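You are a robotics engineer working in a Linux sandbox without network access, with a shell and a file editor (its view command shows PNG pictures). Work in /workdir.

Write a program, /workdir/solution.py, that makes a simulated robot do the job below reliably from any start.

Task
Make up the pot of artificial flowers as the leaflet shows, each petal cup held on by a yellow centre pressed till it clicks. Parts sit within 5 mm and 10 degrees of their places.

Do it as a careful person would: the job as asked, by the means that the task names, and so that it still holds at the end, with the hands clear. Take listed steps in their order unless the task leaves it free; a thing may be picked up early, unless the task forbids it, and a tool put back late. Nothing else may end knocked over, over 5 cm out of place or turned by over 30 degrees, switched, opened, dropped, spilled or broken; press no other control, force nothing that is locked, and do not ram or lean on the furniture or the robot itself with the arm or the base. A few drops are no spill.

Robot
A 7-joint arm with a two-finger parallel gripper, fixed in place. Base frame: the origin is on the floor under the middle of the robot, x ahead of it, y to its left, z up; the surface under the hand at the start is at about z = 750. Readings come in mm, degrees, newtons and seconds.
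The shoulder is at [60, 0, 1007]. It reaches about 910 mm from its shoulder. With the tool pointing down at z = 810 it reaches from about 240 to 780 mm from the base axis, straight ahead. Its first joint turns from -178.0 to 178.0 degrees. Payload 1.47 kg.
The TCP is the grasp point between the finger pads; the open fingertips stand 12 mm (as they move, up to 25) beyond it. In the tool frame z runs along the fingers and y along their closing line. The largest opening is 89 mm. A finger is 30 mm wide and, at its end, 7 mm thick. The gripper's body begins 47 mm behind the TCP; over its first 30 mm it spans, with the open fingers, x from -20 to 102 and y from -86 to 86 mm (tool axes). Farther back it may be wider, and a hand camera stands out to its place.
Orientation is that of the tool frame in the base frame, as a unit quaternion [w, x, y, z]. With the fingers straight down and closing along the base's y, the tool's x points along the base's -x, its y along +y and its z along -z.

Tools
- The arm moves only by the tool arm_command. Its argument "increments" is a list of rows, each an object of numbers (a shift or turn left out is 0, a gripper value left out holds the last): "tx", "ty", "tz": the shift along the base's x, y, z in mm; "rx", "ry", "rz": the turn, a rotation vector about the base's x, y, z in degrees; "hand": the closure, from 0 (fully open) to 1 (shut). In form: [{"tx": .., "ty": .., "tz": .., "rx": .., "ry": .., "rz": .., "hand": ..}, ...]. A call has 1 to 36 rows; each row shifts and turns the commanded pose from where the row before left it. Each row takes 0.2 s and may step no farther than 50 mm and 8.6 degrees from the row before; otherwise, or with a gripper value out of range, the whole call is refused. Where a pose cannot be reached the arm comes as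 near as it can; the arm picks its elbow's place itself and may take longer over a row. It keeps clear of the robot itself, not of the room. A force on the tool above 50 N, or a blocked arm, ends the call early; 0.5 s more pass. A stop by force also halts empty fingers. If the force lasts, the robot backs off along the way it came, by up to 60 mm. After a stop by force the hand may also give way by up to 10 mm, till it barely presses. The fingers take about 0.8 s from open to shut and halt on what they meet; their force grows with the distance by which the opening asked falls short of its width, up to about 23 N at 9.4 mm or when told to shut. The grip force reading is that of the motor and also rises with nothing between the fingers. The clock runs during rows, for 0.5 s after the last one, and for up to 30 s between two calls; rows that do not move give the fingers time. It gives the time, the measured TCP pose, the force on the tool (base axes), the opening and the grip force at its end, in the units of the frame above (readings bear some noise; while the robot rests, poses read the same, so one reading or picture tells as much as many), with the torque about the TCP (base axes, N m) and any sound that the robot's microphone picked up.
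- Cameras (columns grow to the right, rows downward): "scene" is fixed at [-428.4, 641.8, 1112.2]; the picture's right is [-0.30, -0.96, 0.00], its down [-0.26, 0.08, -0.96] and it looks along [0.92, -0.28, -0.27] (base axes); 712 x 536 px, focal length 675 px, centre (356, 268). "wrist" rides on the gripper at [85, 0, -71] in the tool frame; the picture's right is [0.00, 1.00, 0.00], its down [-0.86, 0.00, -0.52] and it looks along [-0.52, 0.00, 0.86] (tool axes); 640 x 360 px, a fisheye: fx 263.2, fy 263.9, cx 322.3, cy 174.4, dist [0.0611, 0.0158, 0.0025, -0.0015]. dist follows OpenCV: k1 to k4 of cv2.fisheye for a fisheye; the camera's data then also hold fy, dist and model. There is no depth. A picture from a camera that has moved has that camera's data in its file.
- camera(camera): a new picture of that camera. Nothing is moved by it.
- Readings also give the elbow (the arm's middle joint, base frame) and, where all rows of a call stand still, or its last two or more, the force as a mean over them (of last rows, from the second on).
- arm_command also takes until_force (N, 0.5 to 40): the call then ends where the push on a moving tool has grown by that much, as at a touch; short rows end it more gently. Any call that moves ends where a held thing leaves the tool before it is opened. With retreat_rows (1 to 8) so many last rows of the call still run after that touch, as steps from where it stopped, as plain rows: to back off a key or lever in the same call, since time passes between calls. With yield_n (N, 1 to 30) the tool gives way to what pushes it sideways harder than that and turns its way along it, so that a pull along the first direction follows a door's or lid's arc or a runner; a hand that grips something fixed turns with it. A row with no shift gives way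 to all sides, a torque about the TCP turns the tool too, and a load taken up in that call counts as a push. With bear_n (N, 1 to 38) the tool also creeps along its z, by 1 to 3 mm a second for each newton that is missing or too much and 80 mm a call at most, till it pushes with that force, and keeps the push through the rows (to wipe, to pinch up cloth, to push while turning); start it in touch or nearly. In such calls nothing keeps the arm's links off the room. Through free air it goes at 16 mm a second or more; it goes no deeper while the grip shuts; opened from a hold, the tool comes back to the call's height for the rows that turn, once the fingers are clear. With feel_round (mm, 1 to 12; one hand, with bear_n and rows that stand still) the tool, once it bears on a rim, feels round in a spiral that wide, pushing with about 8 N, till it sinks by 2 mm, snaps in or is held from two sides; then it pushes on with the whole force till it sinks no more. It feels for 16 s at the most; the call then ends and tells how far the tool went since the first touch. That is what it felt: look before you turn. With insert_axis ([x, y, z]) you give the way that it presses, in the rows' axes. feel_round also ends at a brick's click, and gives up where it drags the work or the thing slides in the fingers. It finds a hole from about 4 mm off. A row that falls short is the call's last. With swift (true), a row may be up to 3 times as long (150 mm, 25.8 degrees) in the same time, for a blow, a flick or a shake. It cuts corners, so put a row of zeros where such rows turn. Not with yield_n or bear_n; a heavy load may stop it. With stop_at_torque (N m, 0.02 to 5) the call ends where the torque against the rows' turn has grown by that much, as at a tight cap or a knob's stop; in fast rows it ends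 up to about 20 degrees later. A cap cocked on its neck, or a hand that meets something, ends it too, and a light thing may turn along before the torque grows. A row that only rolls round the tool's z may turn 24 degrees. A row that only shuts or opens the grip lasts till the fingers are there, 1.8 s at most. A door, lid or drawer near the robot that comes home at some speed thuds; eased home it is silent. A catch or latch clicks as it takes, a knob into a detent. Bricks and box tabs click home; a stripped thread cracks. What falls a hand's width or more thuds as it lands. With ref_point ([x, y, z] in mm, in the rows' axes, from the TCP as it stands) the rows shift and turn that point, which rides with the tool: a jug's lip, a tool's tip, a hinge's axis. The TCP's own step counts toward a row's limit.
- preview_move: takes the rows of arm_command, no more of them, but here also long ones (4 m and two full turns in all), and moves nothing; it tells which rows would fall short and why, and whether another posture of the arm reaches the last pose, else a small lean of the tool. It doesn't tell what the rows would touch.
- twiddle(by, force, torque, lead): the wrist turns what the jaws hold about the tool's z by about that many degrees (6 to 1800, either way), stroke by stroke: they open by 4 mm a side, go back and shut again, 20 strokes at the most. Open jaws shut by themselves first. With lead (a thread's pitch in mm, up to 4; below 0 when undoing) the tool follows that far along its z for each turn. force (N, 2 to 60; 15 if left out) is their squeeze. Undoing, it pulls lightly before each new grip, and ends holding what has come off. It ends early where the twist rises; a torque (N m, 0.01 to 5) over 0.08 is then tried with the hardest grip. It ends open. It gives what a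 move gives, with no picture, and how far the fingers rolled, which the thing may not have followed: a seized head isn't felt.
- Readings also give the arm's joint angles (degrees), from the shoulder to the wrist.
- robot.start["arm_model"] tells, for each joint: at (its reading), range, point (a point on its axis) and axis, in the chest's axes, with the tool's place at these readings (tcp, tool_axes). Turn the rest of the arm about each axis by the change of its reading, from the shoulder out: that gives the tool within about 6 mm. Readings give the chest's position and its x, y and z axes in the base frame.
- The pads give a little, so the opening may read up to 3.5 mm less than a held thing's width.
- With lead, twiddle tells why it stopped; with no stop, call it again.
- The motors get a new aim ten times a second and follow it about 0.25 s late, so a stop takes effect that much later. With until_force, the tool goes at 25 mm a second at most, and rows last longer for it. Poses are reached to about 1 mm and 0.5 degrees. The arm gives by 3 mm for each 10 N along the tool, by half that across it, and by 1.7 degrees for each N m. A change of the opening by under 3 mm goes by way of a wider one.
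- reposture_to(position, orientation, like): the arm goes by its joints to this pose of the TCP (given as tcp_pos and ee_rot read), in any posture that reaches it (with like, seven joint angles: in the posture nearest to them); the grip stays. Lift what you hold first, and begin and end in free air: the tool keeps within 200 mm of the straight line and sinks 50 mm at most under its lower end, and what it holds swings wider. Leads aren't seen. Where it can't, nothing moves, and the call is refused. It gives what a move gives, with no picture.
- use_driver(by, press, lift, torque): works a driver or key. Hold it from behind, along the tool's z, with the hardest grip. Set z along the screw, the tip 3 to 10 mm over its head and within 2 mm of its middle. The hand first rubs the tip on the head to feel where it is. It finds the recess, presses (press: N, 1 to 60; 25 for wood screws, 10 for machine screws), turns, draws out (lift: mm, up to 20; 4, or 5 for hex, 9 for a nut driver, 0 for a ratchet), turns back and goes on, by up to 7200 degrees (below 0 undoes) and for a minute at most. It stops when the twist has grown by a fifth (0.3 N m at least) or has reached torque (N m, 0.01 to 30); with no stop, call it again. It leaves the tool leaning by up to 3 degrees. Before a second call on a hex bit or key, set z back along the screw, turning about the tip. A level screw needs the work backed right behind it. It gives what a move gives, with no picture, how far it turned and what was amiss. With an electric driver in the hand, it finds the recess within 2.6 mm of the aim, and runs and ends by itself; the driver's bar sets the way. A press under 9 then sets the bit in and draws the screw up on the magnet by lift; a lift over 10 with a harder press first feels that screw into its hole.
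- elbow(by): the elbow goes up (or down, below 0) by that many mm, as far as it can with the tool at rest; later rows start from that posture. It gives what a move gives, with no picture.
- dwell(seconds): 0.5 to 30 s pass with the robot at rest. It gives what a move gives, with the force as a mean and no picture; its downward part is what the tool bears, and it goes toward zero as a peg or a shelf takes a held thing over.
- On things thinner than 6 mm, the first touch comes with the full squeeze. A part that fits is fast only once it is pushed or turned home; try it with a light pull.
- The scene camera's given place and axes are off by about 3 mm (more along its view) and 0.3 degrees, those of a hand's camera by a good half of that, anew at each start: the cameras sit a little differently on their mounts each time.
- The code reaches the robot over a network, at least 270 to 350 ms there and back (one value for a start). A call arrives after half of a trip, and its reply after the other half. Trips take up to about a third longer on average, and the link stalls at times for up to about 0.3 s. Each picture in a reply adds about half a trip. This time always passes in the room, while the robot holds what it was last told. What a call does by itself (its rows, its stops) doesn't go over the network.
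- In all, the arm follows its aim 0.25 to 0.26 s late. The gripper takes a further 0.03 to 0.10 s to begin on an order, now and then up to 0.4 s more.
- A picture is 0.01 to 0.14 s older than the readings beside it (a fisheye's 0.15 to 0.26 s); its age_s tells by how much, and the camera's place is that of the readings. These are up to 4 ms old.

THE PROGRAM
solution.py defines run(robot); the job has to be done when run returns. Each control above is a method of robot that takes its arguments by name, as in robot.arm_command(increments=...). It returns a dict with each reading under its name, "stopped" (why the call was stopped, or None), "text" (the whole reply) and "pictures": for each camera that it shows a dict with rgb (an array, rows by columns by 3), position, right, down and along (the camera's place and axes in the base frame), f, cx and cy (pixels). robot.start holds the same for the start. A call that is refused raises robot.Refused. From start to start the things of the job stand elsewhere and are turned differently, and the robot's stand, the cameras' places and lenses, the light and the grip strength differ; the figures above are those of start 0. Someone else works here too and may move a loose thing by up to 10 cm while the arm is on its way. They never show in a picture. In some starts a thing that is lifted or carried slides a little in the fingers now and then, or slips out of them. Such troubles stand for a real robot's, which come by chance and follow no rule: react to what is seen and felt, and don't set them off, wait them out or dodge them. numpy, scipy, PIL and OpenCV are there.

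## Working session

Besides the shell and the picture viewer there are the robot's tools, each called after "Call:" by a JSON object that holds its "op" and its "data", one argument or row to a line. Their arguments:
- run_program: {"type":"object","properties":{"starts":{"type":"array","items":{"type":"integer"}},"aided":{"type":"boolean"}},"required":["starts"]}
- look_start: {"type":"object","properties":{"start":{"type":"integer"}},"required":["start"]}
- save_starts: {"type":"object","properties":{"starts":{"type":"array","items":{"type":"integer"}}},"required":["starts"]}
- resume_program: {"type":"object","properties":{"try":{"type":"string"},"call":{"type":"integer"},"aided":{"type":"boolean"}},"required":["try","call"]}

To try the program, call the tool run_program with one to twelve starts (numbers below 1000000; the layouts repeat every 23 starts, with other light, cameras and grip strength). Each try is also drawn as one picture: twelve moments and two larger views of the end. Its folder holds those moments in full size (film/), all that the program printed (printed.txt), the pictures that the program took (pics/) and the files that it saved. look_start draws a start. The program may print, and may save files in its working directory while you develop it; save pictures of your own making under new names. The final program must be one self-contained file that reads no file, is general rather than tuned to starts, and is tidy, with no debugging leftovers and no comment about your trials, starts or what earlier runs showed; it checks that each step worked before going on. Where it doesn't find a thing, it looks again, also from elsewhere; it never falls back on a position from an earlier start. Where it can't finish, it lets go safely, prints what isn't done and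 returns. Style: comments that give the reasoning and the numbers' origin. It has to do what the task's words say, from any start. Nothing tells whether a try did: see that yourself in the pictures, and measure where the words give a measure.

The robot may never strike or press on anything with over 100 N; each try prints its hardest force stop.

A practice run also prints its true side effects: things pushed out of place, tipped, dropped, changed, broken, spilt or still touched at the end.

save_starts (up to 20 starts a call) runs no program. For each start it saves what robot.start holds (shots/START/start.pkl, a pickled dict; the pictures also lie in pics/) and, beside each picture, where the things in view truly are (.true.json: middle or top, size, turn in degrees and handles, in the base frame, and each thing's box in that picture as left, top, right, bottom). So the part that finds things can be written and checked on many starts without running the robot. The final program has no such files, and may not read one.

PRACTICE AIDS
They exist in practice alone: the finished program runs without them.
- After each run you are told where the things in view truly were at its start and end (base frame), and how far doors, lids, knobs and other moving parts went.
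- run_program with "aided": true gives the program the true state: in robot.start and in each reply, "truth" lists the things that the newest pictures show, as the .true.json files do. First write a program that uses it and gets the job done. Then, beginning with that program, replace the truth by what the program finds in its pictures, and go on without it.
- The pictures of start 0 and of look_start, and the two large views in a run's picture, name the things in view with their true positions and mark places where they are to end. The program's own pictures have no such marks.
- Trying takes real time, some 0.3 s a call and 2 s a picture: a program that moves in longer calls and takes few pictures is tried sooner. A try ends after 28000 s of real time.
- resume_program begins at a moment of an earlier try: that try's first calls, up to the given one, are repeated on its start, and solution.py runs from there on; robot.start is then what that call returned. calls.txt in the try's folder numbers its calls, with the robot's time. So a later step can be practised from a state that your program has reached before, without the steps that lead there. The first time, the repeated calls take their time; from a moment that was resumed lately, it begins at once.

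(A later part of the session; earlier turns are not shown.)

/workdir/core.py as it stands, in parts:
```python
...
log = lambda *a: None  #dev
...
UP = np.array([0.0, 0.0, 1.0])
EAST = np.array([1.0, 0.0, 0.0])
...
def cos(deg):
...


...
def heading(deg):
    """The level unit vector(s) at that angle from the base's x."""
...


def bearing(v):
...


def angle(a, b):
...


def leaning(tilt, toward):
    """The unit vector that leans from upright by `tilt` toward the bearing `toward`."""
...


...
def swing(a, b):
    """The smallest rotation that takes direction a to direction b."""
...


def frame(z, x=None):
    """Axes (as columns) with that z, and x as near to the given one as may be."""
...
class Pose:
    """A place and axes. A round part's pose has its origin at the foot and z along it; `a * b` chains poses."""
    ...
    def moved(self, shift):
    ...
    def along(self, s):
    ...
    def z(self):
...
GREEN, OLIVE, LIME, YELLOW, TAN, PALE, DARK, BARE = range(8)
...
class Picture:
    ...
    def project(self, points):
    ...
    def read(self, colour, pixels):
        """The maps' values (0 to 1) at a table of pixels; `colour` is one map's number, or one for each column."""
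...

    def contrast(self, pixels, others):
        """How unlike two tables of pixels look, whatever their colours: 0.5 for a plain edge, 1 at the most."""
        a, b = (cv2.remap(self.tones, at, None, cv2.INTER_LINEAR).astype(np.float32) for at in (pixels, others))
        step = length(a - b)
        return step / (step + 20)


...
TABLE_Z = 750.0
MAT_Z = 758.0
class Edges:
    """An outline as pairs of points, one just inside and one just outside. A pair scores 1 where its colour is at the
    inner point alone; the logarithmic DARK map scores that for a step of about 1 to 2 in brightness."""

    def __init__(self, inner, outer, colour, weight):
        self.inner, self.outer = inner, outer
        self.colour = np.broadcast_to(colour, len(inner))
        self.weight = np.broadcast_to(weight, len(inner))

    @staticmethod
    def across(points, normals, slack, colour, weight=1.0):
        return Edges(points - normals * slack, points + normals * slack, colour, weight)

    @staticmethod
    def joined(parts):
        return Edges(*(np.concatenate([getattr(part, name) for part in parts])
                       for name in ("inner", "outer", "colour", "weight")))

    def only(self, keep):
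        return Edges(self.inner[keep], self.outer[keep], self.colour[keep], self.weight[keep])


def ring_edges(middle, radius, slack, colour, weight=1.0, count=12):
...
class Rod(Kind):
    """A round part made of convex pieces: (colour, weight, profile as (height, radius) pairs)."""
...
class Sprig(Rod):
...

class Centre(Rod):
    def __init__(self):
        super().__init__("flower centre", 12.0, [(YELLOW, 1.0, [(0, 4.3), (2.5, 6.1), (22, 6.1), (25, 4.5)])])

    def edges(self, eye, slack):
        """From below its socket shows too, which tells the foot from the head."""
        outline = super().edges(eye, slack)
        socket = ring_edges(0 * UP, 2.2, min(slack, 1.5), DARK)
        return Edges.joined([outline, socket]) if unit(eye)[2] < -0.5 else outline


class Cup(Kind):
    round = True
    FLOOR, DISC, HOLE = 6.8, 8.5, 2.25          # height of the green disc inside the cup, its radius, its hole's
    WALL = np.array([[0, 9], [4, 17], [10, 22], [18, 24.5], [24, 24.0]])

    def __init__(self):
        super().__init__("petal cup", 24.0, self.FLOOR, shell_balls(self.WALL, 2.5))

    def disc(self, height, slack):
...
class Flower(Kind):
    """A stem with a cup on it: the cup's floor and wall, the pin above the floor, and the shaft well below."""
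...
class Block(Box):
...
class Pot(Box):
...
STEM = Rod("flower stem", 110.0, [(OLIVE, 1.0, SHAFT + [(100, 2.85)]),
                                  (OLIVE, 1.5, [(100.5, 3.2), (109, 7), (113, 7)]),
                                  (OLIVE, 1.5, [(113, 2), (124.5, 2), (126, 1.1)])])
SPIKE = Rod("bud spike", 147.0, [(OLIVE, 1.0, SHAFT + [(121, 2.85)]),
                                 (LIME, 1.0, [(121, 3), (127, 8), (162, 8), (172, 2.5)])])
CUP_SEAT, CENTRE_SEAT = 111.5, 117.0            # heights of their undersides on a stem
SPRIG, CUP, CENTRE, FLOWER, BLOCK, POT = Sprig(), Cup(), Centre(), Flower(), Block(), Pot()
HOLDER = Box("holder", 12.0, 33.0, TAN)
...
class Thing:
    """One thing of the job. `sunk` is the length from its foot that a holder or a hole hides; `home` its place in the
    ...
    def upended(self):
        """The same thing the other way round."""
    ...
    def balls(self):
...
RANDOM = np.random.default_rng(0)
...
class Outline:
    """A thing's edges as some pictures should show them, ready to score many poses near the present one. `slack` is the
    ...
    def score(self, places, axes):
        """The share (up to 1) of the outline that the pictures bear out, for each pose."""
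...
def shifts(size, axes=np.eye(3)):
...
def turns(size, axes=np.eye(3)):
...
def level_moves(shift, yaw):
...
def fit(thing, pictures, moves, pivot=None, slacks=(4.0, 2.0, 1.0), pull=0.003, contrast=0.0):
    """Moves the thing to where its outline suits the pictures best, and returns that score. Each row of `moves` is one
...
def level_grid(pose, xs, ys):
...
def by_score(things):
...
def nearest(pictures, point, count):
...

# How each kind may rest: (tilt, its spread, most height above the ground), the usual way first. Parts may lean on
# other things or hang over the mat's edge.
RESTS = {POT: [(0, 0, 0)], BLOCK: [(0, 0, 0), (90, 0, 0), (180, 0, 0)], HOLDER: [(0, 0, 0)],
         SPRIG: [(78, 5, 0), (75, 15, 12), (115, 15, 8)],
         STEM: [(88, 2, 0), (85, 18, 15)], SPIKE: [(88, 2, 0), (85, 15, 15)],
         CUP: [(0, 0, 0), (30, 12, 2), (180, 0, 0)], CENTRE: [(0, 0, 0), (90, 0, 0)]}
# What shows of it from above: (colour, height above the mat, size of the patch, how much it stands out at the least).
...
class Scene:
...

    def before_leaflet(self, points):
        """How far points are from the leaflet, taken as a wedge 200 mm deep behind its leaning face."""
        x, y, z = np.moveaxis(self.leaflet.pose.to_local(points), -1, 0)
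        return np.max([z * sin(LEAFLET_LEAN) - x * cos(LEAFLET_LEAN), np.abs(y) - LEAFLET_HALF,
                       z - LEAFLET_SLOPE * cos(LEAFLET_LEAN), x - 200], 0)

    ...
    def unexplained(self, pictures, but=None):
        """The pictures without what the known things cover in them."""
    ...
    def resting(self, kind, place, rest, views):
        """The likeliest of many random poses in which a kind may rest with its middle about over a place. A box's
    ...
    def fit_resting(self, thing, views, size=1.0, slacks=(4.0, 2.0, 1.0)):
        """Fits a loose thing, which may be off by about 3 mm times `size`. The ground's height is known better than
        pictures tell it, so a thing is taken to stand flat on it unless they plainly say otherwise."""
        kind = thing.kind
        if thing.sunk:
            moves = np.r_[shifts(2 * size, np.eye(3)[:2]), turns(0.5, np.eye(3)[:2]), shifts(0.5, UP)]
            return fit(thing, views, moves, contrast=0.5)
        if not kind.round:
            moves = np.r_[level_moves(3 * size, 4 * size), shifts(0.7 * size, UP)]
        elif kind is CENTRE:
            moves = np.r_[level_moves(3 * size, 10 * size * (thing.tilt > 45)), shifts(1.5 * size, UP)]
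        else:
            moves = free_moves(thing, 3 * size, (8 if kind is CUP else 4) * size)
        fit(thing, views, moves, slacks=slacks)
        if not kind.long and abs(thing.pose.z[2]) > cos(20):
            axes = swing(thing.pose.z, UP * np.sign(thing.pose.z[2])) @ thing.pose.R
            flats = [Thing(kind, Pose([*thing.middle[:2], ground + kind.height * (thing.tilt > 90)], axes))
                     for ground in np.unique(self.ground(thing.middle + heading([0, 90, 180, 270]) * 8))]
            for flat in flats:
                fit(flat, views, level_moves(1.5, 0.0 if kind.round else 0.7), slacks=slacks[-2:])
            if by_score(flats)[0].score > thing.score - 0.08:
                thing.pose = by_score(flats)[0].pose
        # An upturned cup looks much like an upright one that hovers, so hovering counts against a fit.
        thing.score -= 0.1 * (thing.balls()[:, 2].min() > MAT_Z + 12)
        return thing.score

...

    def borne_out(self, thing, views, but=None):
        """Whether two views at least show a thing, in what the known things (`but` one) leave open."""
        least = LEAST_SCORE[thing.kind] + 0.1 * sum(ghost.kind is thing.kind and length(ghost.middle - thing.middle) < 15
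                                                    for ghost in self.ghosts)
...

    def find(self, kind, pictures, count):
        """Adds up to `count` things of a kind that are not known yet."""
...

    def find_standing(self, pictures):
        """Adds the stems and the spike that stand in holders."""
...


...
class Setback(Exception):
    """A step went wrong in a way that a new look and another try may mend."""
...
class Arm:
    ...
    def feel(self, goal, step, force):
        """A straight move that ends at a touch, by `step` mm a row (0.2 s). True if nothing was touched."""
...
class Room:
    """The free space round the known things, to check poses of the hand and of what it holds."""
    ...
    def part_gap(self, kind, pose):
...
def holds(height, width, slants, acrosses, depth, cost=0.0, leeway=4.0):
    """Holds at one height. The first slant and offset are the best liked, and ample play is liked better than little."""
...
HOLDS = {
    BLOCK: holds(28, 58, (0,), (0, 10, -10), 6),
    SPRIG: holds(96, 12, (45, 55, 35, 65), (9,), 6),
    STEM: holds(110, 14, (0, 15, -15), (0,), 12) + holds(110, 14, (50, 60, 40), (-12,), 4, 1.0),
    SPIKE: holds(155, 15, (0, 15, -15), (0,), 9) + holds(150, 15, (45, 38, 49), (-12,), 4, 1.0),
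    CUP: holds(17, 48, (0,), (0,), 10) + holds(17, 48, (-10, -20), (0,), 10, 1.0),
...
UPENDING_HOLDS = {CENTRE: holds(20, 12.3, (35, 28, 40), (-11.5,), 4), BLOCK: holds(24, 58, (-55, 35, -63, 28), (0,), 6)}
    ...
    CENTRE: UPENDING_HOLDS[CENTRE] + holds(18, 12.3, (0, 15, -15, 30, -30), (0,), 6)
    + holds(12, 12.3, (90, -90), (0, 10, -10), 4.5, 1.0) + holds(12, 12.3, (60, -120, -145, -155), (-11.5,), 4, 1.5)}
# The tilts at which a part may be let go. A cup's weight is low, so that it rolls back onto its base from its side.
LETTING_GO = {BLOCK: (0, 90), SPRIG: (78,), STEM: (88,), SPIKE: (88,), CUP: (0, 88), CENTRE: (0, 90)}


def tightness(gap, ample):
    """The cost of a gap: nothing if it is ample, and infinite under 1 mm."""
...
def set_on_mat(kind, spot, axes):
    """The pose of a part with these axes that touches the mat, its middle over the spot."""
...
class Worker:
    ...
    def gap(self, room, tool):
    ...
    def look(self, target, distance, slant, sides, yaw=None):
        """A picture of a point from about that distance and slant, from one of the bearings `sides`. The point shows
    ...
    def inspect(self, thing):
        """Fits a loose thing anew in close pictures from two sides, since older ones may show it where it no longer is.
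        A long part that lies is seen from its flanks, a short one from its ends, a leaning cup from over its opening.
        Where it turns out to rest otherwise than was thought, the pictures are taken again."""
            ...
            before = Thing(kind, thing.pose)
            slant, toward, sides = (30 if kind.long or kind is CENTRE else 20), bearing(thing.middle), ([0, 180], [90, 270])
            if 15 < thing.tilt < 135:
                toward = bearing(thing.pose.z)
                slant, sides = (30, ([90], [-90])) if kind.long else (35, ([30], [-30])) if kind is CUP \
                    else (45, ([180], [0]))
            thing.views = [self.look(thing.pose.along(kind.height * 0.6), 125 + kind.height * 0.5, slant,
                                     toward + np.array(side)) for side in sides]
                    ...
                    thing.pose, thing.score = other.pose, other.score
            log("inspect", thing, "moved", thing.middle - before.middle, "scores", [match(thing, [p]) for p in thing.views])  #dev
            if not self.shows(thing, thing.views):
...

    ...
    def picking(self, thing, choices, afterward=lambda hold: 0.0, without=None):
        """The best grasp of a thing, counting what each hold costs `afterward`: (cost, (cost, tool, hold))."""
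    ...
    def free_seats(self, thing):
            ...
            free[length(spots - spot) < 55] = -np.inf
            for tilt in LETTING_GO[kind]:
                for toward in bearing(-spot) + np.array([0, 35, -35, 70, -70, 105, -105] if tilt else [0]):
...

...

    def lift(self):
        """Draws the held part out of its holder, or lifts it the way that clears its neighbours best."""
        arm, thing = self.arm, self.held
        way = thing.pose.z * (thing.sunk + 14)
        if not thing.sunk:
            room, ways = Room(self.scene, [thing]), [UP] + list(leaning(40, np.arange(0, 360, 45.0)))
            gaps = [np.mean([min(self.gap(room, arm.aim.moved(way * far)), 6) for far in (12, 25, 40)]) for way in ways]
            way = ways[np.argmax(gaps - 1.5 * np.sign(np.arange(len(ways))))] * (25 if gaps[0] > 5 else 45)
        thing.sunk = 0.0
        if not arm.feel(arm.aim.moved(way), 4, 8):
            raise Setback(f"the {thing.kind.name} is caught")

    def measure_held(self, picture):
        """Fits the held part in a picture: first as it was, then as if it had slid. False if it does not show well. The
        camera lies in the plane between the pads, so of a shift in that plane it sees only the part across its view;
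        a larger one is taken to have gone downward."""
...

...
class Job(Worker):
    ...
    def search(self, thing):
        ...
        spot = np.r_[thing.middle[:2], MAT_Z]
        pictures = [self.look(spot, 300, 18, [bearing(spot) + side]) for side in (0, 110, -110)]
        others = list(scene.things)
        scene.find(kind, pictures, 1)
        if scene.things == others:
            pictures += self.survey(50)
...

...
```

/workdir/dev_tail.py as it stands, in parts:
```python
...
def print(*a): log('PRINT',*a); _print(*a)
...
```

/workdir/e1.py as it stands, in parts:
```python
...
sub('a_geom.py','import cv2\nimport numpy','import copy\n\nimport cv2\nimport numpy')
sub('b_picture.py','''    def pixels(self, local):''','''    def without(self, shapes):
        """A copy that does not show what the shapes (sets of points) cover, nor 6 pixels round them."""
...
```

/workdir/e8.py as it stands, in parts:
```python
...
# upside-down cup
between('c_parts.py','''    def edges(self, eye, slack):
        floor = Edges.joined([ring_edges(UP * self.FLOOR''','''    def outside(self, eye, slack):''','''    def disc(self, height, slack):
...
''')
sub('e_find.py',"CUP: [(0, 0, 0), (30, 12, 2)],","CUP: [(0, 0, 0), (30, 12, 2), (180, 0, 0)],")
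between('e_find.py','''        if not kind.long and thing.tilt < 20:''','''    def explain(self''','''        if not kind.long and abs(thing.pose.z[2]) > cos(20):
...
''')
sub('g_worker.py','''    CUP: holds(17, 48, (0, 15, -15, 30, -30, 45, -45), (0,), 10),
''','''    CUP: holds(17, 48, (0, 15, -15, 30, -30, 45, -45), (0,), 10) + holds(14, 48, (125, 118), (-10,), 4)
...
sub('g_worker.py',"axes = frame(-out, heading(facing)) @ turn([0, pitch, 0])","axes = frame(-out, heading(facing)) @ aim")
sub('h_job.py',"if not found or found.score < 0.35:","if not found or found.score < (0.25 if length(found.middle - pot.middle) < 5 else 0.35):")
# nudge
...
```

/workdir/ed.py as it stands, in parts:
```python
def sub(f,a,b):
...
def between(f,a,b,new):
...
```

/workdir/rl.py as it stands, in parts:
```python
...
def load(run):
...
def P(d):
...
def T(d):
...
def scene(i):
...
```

View /workdir/v/a.png

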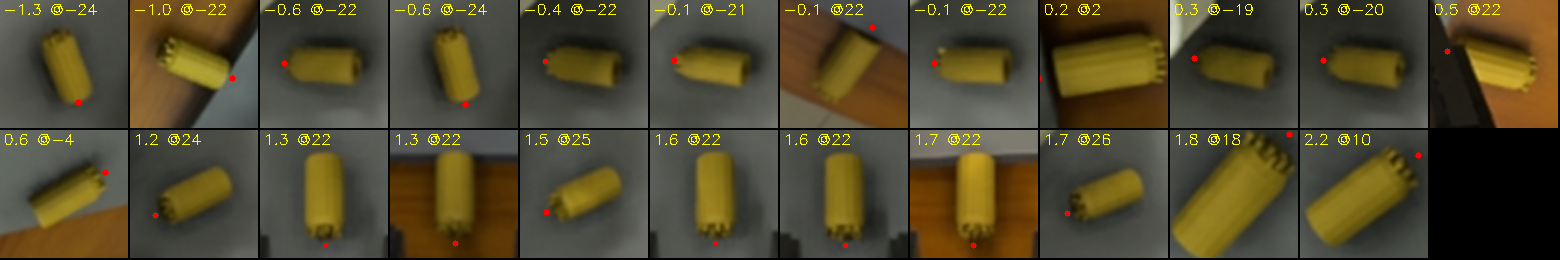

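```bash
cd /workdir && cp -r src src_027 && cat > e9.py <<'E'
from ed import *
# ---- centre: which end is which
between('c_parts.py','class Centre(Rod):','class Cup(Kind):','''class Socket(Kind):
    """The dark hole in a centre's foot."""
    round = True

    def __init__(self):
        super().__init__("socket", 0.0, 0.0, np.zeros((0, 4)))

    def edges(self, eye, slack):
        return ring_edges(0 * UP, 2.6, 1.6, DARK)


''')
sub('c_parts.py','''CUP_SEAT, CENTRE_SEAT = 111.5''','''CENTRE = Rod("flower centre", 12.5, [(YELLOW, 1.0, [(0, 4.3), (2.5, 6.1), (22, 6.1), (25, 4.5)])])
CUP_SEAT, CENTRE_SEAT = 111.5''')
sub('c_parts.py',"SPRIG, CUP, CENTRE, FLOWER, BLOCK, POT = Sprig(), Cup(), Centre(), Flower(), Block(), Pot()","SPRIG, CUP, SOCKET, FLOWER, BLOCK, POT = Sprig(), Cup(), Socket(), Flower(), Block(), Pot()")
sub('b_picture.py','''    def contrast(self, pixels, others):''','''    def speckle(self, points):
        """How much fine detail shows at a table of points: the brightness's Hessian, which is blind to straight edges."""
        logs = cv2.GaussianBlur(np.log(self.rgb[..., 1] + np.float32(10)), (0, 0), 0.7)
        xx, yy, xy = (cv2.Sobel(logs, -1, *order) for order in ((2, 0), (0, 2), (1, 1)))
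        return cv2.remap(np.sqrt(np.abs(xx * yy - xy * xy)), self.project(points), None, cv2.INTER_LINEAR).mean() + 1e-4

    def contrast(self, pixels, others):''')
sub('e_find.py','''# How each kind may rest:''','''def wrong_way_round(centre, views):
    """A centre's outline is much the same either way round. One that stands on its head shows its socket as a dark
    disc, which scores near 1 where stamens score about 0.45. Of one that lies, the end with the stamens is speckled."""
    if abs(centre.pose.z[2]) > 0.7:
        socket = Thing(SOCKET, Pose(centre.middle + UP * 12))
        return (fit(socket, views, shifts(0.5), slacks=(3.0, 3.0)) > 0.8) != (centre.tilt > 90)
    patch, evidence = level_grid(Pose(0 * UP), np.linspace(7, 12, 11), np.linspace(-3.6, 3.6, 11)), 0.0
    for view in views:
        toward = frame(centre.pose.z, view.camera.p - centre.middle)
        head, foot = (centre.middle + 3 * toward[:, 0] + patch[..., :1] * toward[:, 2] * end + patch[..., 1:2] * toward[:, 1]
                      for end in (1, -1))
        evidence += np.log(view.speckle(head) / view.speckle(foot))
    log("speckle", evidence)  #dev
    return evidence < 0


# How each kind may rest:''')
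between('e_find.py','''        if not kind.long and abs(thing.pose.z[2]) > cos(20):''','''    def borne_out(self''','''        tilt = 90 * round(thing.tilt / 90)
        if (tilt, 0, 0) in RESTS[kind] and abs(thing.tilt - tilt) < 20:
            axes = swing(thing.pose.z, leaning(tilt, bearing(thing.pose.z))) @ thing.pose.R
            middle = thing.pose.along(kind.height / 2)
            rise = (kind.balls[:, 0] + kind.balls[:, 3]).max() if tilt == 90 else kind.height / 2
            flats = [Thing(kind, Pose(np.r_[middle[:2], ground + rise] - axes[:, 2] * kind.height / 2, axes))
                     for ground in self.grounds(middle)]
            for flat in flats:
                fit(flat, views, level_moves(1.5, 2.0 if tilt == 90 else 0.7), slacks=slacks[-2:])
            if by_score(flats)[0].score > thing.score - 0.08:
                thing.pose = by_score(flats)[0].pose
        # An upturned cup looks much like an upright one that hovers, a lying centre like a standing one that is buried.
        thing.score -= 0.1 * (kind is CUP and thing.balls()[:, 2].min() > MAT_Z + 12) + 0.2 * self.buried(thing)
        return thing.score

    def buried(self, thing):
        return any(end[2] < self.grounds(end).min() - 4 for end in (thing.pose.p, thing.pose.along(thing.kind.height)))

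    def explain(self, kind, place, views):
        """The thing of that kind that suits the views best at a place, or None. A block's outline is the same either
        way round, so on its side it is tried both ways."""
        tries = [thing for rest in RESTS[kind] for thing in self.resting(kind, place, rest, views)]
        for thing in tries:
            self.fit_resting(thing, views, slacks=(3.0, 2.0, 1.5))
        for thing in [thing.upended() for thing in tries if kind is BLOCK and thing.tilt > 45]:
            self.fit_resting(thing, views, 0.5, slacks=(2.0, 1.5))
            tries.append(thing)
        if kind is BLOCK and tries and by_score(tries)[0].score < 0.75:
            # It may lean on something; with three more ways to move, a fit has to be plainly better to count.
            tries.append(Thing(kind, by_score(tries)[0].pose))
            tries[-1].score = fit(tries[-1], views, np.r_[shifts(4), turns(10)], slacks=(6.0, 3.0, 2.0, 1.5)) - 0.08
        return next((thing for thing in by_score(tries) if not self.buried(thing)), None)

''')
sub('e_find.py','''    def before_leaflet(self, points):''','''    def grounds(self, point):
        """The heights that the ground may have at a point; near the mat's edge there are two."""
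        return np.unique(self.ground(point + heading([0, 90, 180, 270]) * 8))

    def before_leaflet(self, points):''')
sub('e_find.py',"CENTRE: [(0, 0, 0), (90, 0, 0)]}","CENTRE: [(0, 0, 0), (90, 0, 0)]}") 
sub('e_find.py',"        tilt = 90 * round(thing.tilt / 90)\n        if (tilt, 0, 0) in RESTS[kind] and abs(thing.tilt - tilt) < 20:",
    "        tilt = 90 * round(thing.tilt / 90)\n        if not kind.long and abs(thing.tilt - tilt) < 20:")
sub('e_find.py','''    def find_standing(self, pictures):''','''    def find_leaning(self, kind, pictures, spot):
        """Adds a long part that has come down near a spot and leans on something. The points of the room that all
        pictures show green, where no known thing accounts for it, should lie on it; so poses through two of them are
        tried."""
        reach = np.arange(-180, 181, 3.5)
        grid = level_grid(Pose([*spot[:2], TABLE_Z]), reach, reach).reshape(-1, 3)
        points, green, count = grid + np.arange(10, 260, 3.5)[:, None, None] * UP, 0.0, 0
        for picture in self.unexplained(pictures):
            shows, at = picture.shows(points), picture.project(points)
            green, count = green + shows * np.maximum(picture.read(GREEN, at), picture.read(LIME, at)), count + shows
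        points = points[(count > 2) & (green > 0.55 * count) & (self.before_leaflet(points) > 0)]
        log("leaning", len(points))  #dev
        if len(points) < 10:
            return
        views = nearest(pictures, np.median(points, 0), 5)
        first, second = points[RANDOM.integers(len(points), size=(2, 8000))]
        axes = frame(second - first + RANDOM.normal(0, 1, first.shape), EAST)
        feet = first - axes[..., 2] * RANDOM.uniform(0, kind.height, (len(first), 1))
        scores = Outline(Thing(kind, Pose(np.median(points, 0) - UP * kind.height / 2)), views, 4.0).score(feet, axes)
        tries = [Thing(kind, Pose(feet[i], axes[i])) for i in np.argsort(-scores)[:8]]
        for thing in tries:
            self.fit_resting(thing, views)
        log("tries", *by_score(tries)[:3])  #dev
        self.things += [thing for thing in by_score(tries) if not self.buried(thing) and self.borne_out(thing, views)][:1]

    def find_standing(self, pictures):''')
between('g_worker.py','''            slant, toward, sides = (30 if kind.long or kind is CENTRE else 20)''','''            thing.views = [self.look(thing.pose.along''','''            slant, toward, sides = (30 if kind.long or kind is CENTRE else 20), bearing(thing.middle), ([0, 180], [90, 270])
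            if 15 < thing.tilt < 135:
                toward = bearing(thing.pose.z)
                slant, sides = {CUP: (35, ([30], [-30])), BLOCK: (45, ([180], [0])),
                                CENTRE: (20, ([180], [0]))}.get(kind, (30, ([90], [-90])))
''')
sub('g_worker.py','''            log("inspect", thing, "moved"''','''            if kind is CENTRE and wrong_way_round(thing, thing.views):
                thing.pose = thing.upended().pose
            log("inspect", thing, "moved"''')
sub('g_worker.py',"A long part that lies is seen from its flanks, a short one from its ends, a leaning cup from over its opening.","A long part that lies is seen from its flanks, a short one from over its ends, a cup from over its opening.")
# ---- letting go
sub('g_worker.py','''# The tilts at which a part may be let go. A cup's weight is low, so that it rolls back onto its base from its side.
LETTING_GO = {BLOCK: (0, 90), SPRIG: (78,), STEM: (88,), SPIKE: (88,), CUP: (0, 88), CENTRE: (0, 90)}
''','''# The tilts at which a part may be let go, and those at which it then comes to rest. A cup's weight is low, so that it
# rolls back onto its base from its side; a centre that stands on its head is left to topple.
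LETTING_GO = {BLOCK: {0: 0, 90: 90}, SPRIG: {78: 78}, STEM: {88: 88}, SPIKE: {88: 88}, CUP: {0: 0, 88: 0},
              CENTRE: {0: 0, 90: 90, 125: 90}}
''')
sub('g_worker.py',"holds(12, 12.3, (60, -120, -145, -155), (-11.5,), 4, 1.5)}","holds(12, 12.3, (60, -120, -145, -155), (-11.5,), 4, 1.5)\n    + holds(7, 12.3, (180, -160), (-8,), 4)}")
between('g_worker.py','''            for tilt in LETTING_GO[kind]:''','''    @staticmethod
    def aligned''','''            for tilt, rest in LETTING_GO[kind].items():
                for toward in bearing(-spot) + np.array([0, 35, -35, 70, -70, 105, -105] if tilt else [0]):
                    pose, after = (set_on_mat(kind, spot, frame(leaning(each, toward), UP if each else heading(toward)))
                                   for each in (tilt, rest))
                    cost = tightness(room.part_gap(kind, pose.moved(UP * 12)) - 4, 12)
                    if cost < np.inf:
                        again = UPENDING_HOLDS[kind] if rest == 90 else HOLDS[kind]
                        cost += self.picking(Thing(kind, after), again, without=thing)[0]
                    # A short part is laid on its side only where the hand cannot stand it up.
                    seats.append((cost + 8 * (tilt > 0 and not kind.long), pose))
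        seats = sorted((seat for seat in seats if seat[0] < np.inf), key=lambda seat: seat[0])
        return [seat for tilt in LETTING_GO[kind]
                for seat in [seat for seat in seats if abs(angle(seat[1].z, UP) - tilt) < 1][:16]]

''')
between('g_worker.py','''    def lift(self):''','''    def measure_held(self''','''    def lift(self):
        """Draws the held part out of its holder, or lifts it the way that clears its neighbours best until it is free."""
        arm, thing = self.arm, self.held
        way = thing.pose.z * (thing.sunk + 14)
        if not thing.sunk:
            room, fars = Room(self.scene, [thing]), np.array([12, 25, 40, 60, 85, 115])
            ways = [UP, *leaning(40, np.arange(0, 360, 45.0))] + [thing.pose.z] * (thing.tilt < 75)
            gaps = np.array([[min(self.gap(room, arm.aim.moved(way * far)), 6) for far in fars] for way in ways])
            best = np.argmax(gaps @ [3, 3, 3, 1, 1, 1] / 12 - 1.2 * np.sign(np.arange(len(ways))))
            way = ways[best] * fars[1:][np.argmax(gaps[best, 1:] > min(gaps[best, 1:].max() - 1, 4))]
        thing.sunk = 0.0
        if not arm.feel(arm.aim.moved(way), 4, 8):
            raise Setback(f"the {thing.kind.name} is caught")

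''')
sub('h_job.py','''        pictures = [self.look(spot, 300, 18, [bearing(spot) + side]) for side in (0, 110, -110)]
        others = list(scene.things)
        scene.find(kind, pictures, 1)
''','''        # A long part may have stayed upright on the pot; from 380 mm the fingers pass over it.
        pictures = [self.look(spot, 380 if kind.long else 300, 22, [bearing(spot) + side]) for side in (0, 120, -120)]
        others = list(scene.things)
        scene.find(kind, pictures, 1)
        if scene.things == others and kind.long:
            pictures += [self.look(spot + UP * 80, 340, 40, [bearing(spot) + side]) for side in (-70, 180, 70)]
            scene.find_leaning(kind, pictures, spot)
''')
E
python e9.py && python build.py && cat > t_lean.py <<'E'
from rl import *
import core
core.log=lambda *a: print('   ',*[('%s t%.0f s%.2f'%(np.round(x.pose.along(x.kind.height/2)),x.tilt,x.score) if isinstance(x,Thing) else x) for x in a])
for run,n,spot,i in (('027_start0',144,[452,400],0),('027_start2',209,[503,-9],2),('027_start7',178,[507,108],7),('027_start14',152,[574,-140],14)):
    D=load(run); sc=scene(i)
    for ns in (range(n,n+3),range(n,n+11)):
        sc.things=[t for t in T(D[n]) if t.kind is not SPIKE]; V=[P(D[k]) for k in ns]; k=len(sc.things); t0=time.time()
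        print(run,len(V),[ (t['centre'],t['tilt']) for t in D[n]['truth'] if 'spike' in t['name']]); sc.find_leaning(SPIKE,V,np.array(spot,float)); print('    found',len(sc.things)-k,'%.1fs'%(time.time()-t0))
E
sed -i '1a import time' t_lean.py; python t_lean.py
```

```text
2165 lines
027_start0 3 [([479.0, 384.0, 839.0], 21)]
    leaning 334
    tries [572. 546. 855.] t25 s0.12 [573. 553. 839.] t25 s0.11 [583. 564. 806.] t155 s0.06
    found 0 1.2s
027_start0 11 [([479.0, 384.0, 839.0], 21)]
    leaning 168
    tries [479. 384. 837.] t20 s0.38 [479. 384. 838.] t20 s0.38 [479. 384. 838.] t20 s0.38
    found 1 2.3s
027_start2 3 [([485.0, -11.0, 865.0], 68)]
    leaning 5
    found 0 0.3s
027_start2 11 [([485.0, -11.0, 865.0], 68)]
    leaning 260
    tries [485. -10. 866.] t68 s0.32 [484. -10. 866.] t69 s0.31 [478.  -5. 870.] t70 s0.22
    found 0 2.4s
027_start7 3 [([516.0, 108.0, 897.0], 28)]
    leaning 0
    found 0 0.3s
027_start7 11 [([516.0, 108.0, 897.0], 28)]
    leaning 0
    found 0 1.0s
027_start14 3 [([565.0, -160.0, 838.0], 22)]
    leaning 442
    tries [ 708. -199.  844.] t16 s0.14 [ 703. -195.  871.] t48 s0.08 [ 724. -220.  843.] t45 s0.06
    found 0 1.1s
027_start14 11 [([565.0, -160.0, 838.0], 22)]
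    leaning 474
    tries [ 565. -160.  838.] t21 s0.58 [ 565. -159.  838.] t21 s0.58 [ 564. -159.  845.] t19 s0.47
    found 1 2.5s
```

```bash
cd /workdir && ls && wc -l src/*.py core.py solution.py dev_tail.py && cat build.py
```

```text
__pycache__
build.py
core.py
dev_tail.py
e1.py
e2.py
e3.py
e4.py
e5.py
e6.py
e7.py
e8.py
e9.py
ed.py
lg.sh
lib0.py
lib1.py
pics
rl.py
runs
shots
sm.py
solution.py
src
src_023
src_026
src_027
start0
t1.py
t_brute.py
t_cal.py
t_col.py
t_cup.py
t_dbg.py
t_dim.py
t_find.py
t_fk.py
t_flip.py
t_flo.py
t_held.py
t_lean.py
t_plan.py
t_prof.py
t_prof2.py
t_rough.py
t_rough2.py
t_rough3.py
t_route.py
t_show.py
t_stand.py
t_stats.py
t_tr.py
t_trk.py
t_v.py
t_wander.py
t_wander2.py
t_zoom.py
tl.py
tools_truth.py
v
   133 src/a_geom.py
   139 src/b_picture.py
   349 src/c_parts.py
    94 src/d_fit.py
   266 src/e_find.py
   224 src/f_arm.py
   537 src/g_worker.py
   423 src/h_job.py
  2165 core.py
  2174 solution.py
    78 dev_tail.py
  6582 total
import glob,sys
src=''.join(open(f).read() for f in sorted(glob.glob('/workdir/src/*.py')))
open('/workdir/core.py','w').write(src)
if len(sys.argv)>1:
    if sys.argv[1]=='dev': src+=open('/workdir/dev_tail.py').read()
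    else: src=''.join(l for l in src.splitlines(True) if not l.rstrip().endswith('#dev'))
    open('/workdir/solution.py','w').write(src)
print(len(src.splitlines()),'lines')
```

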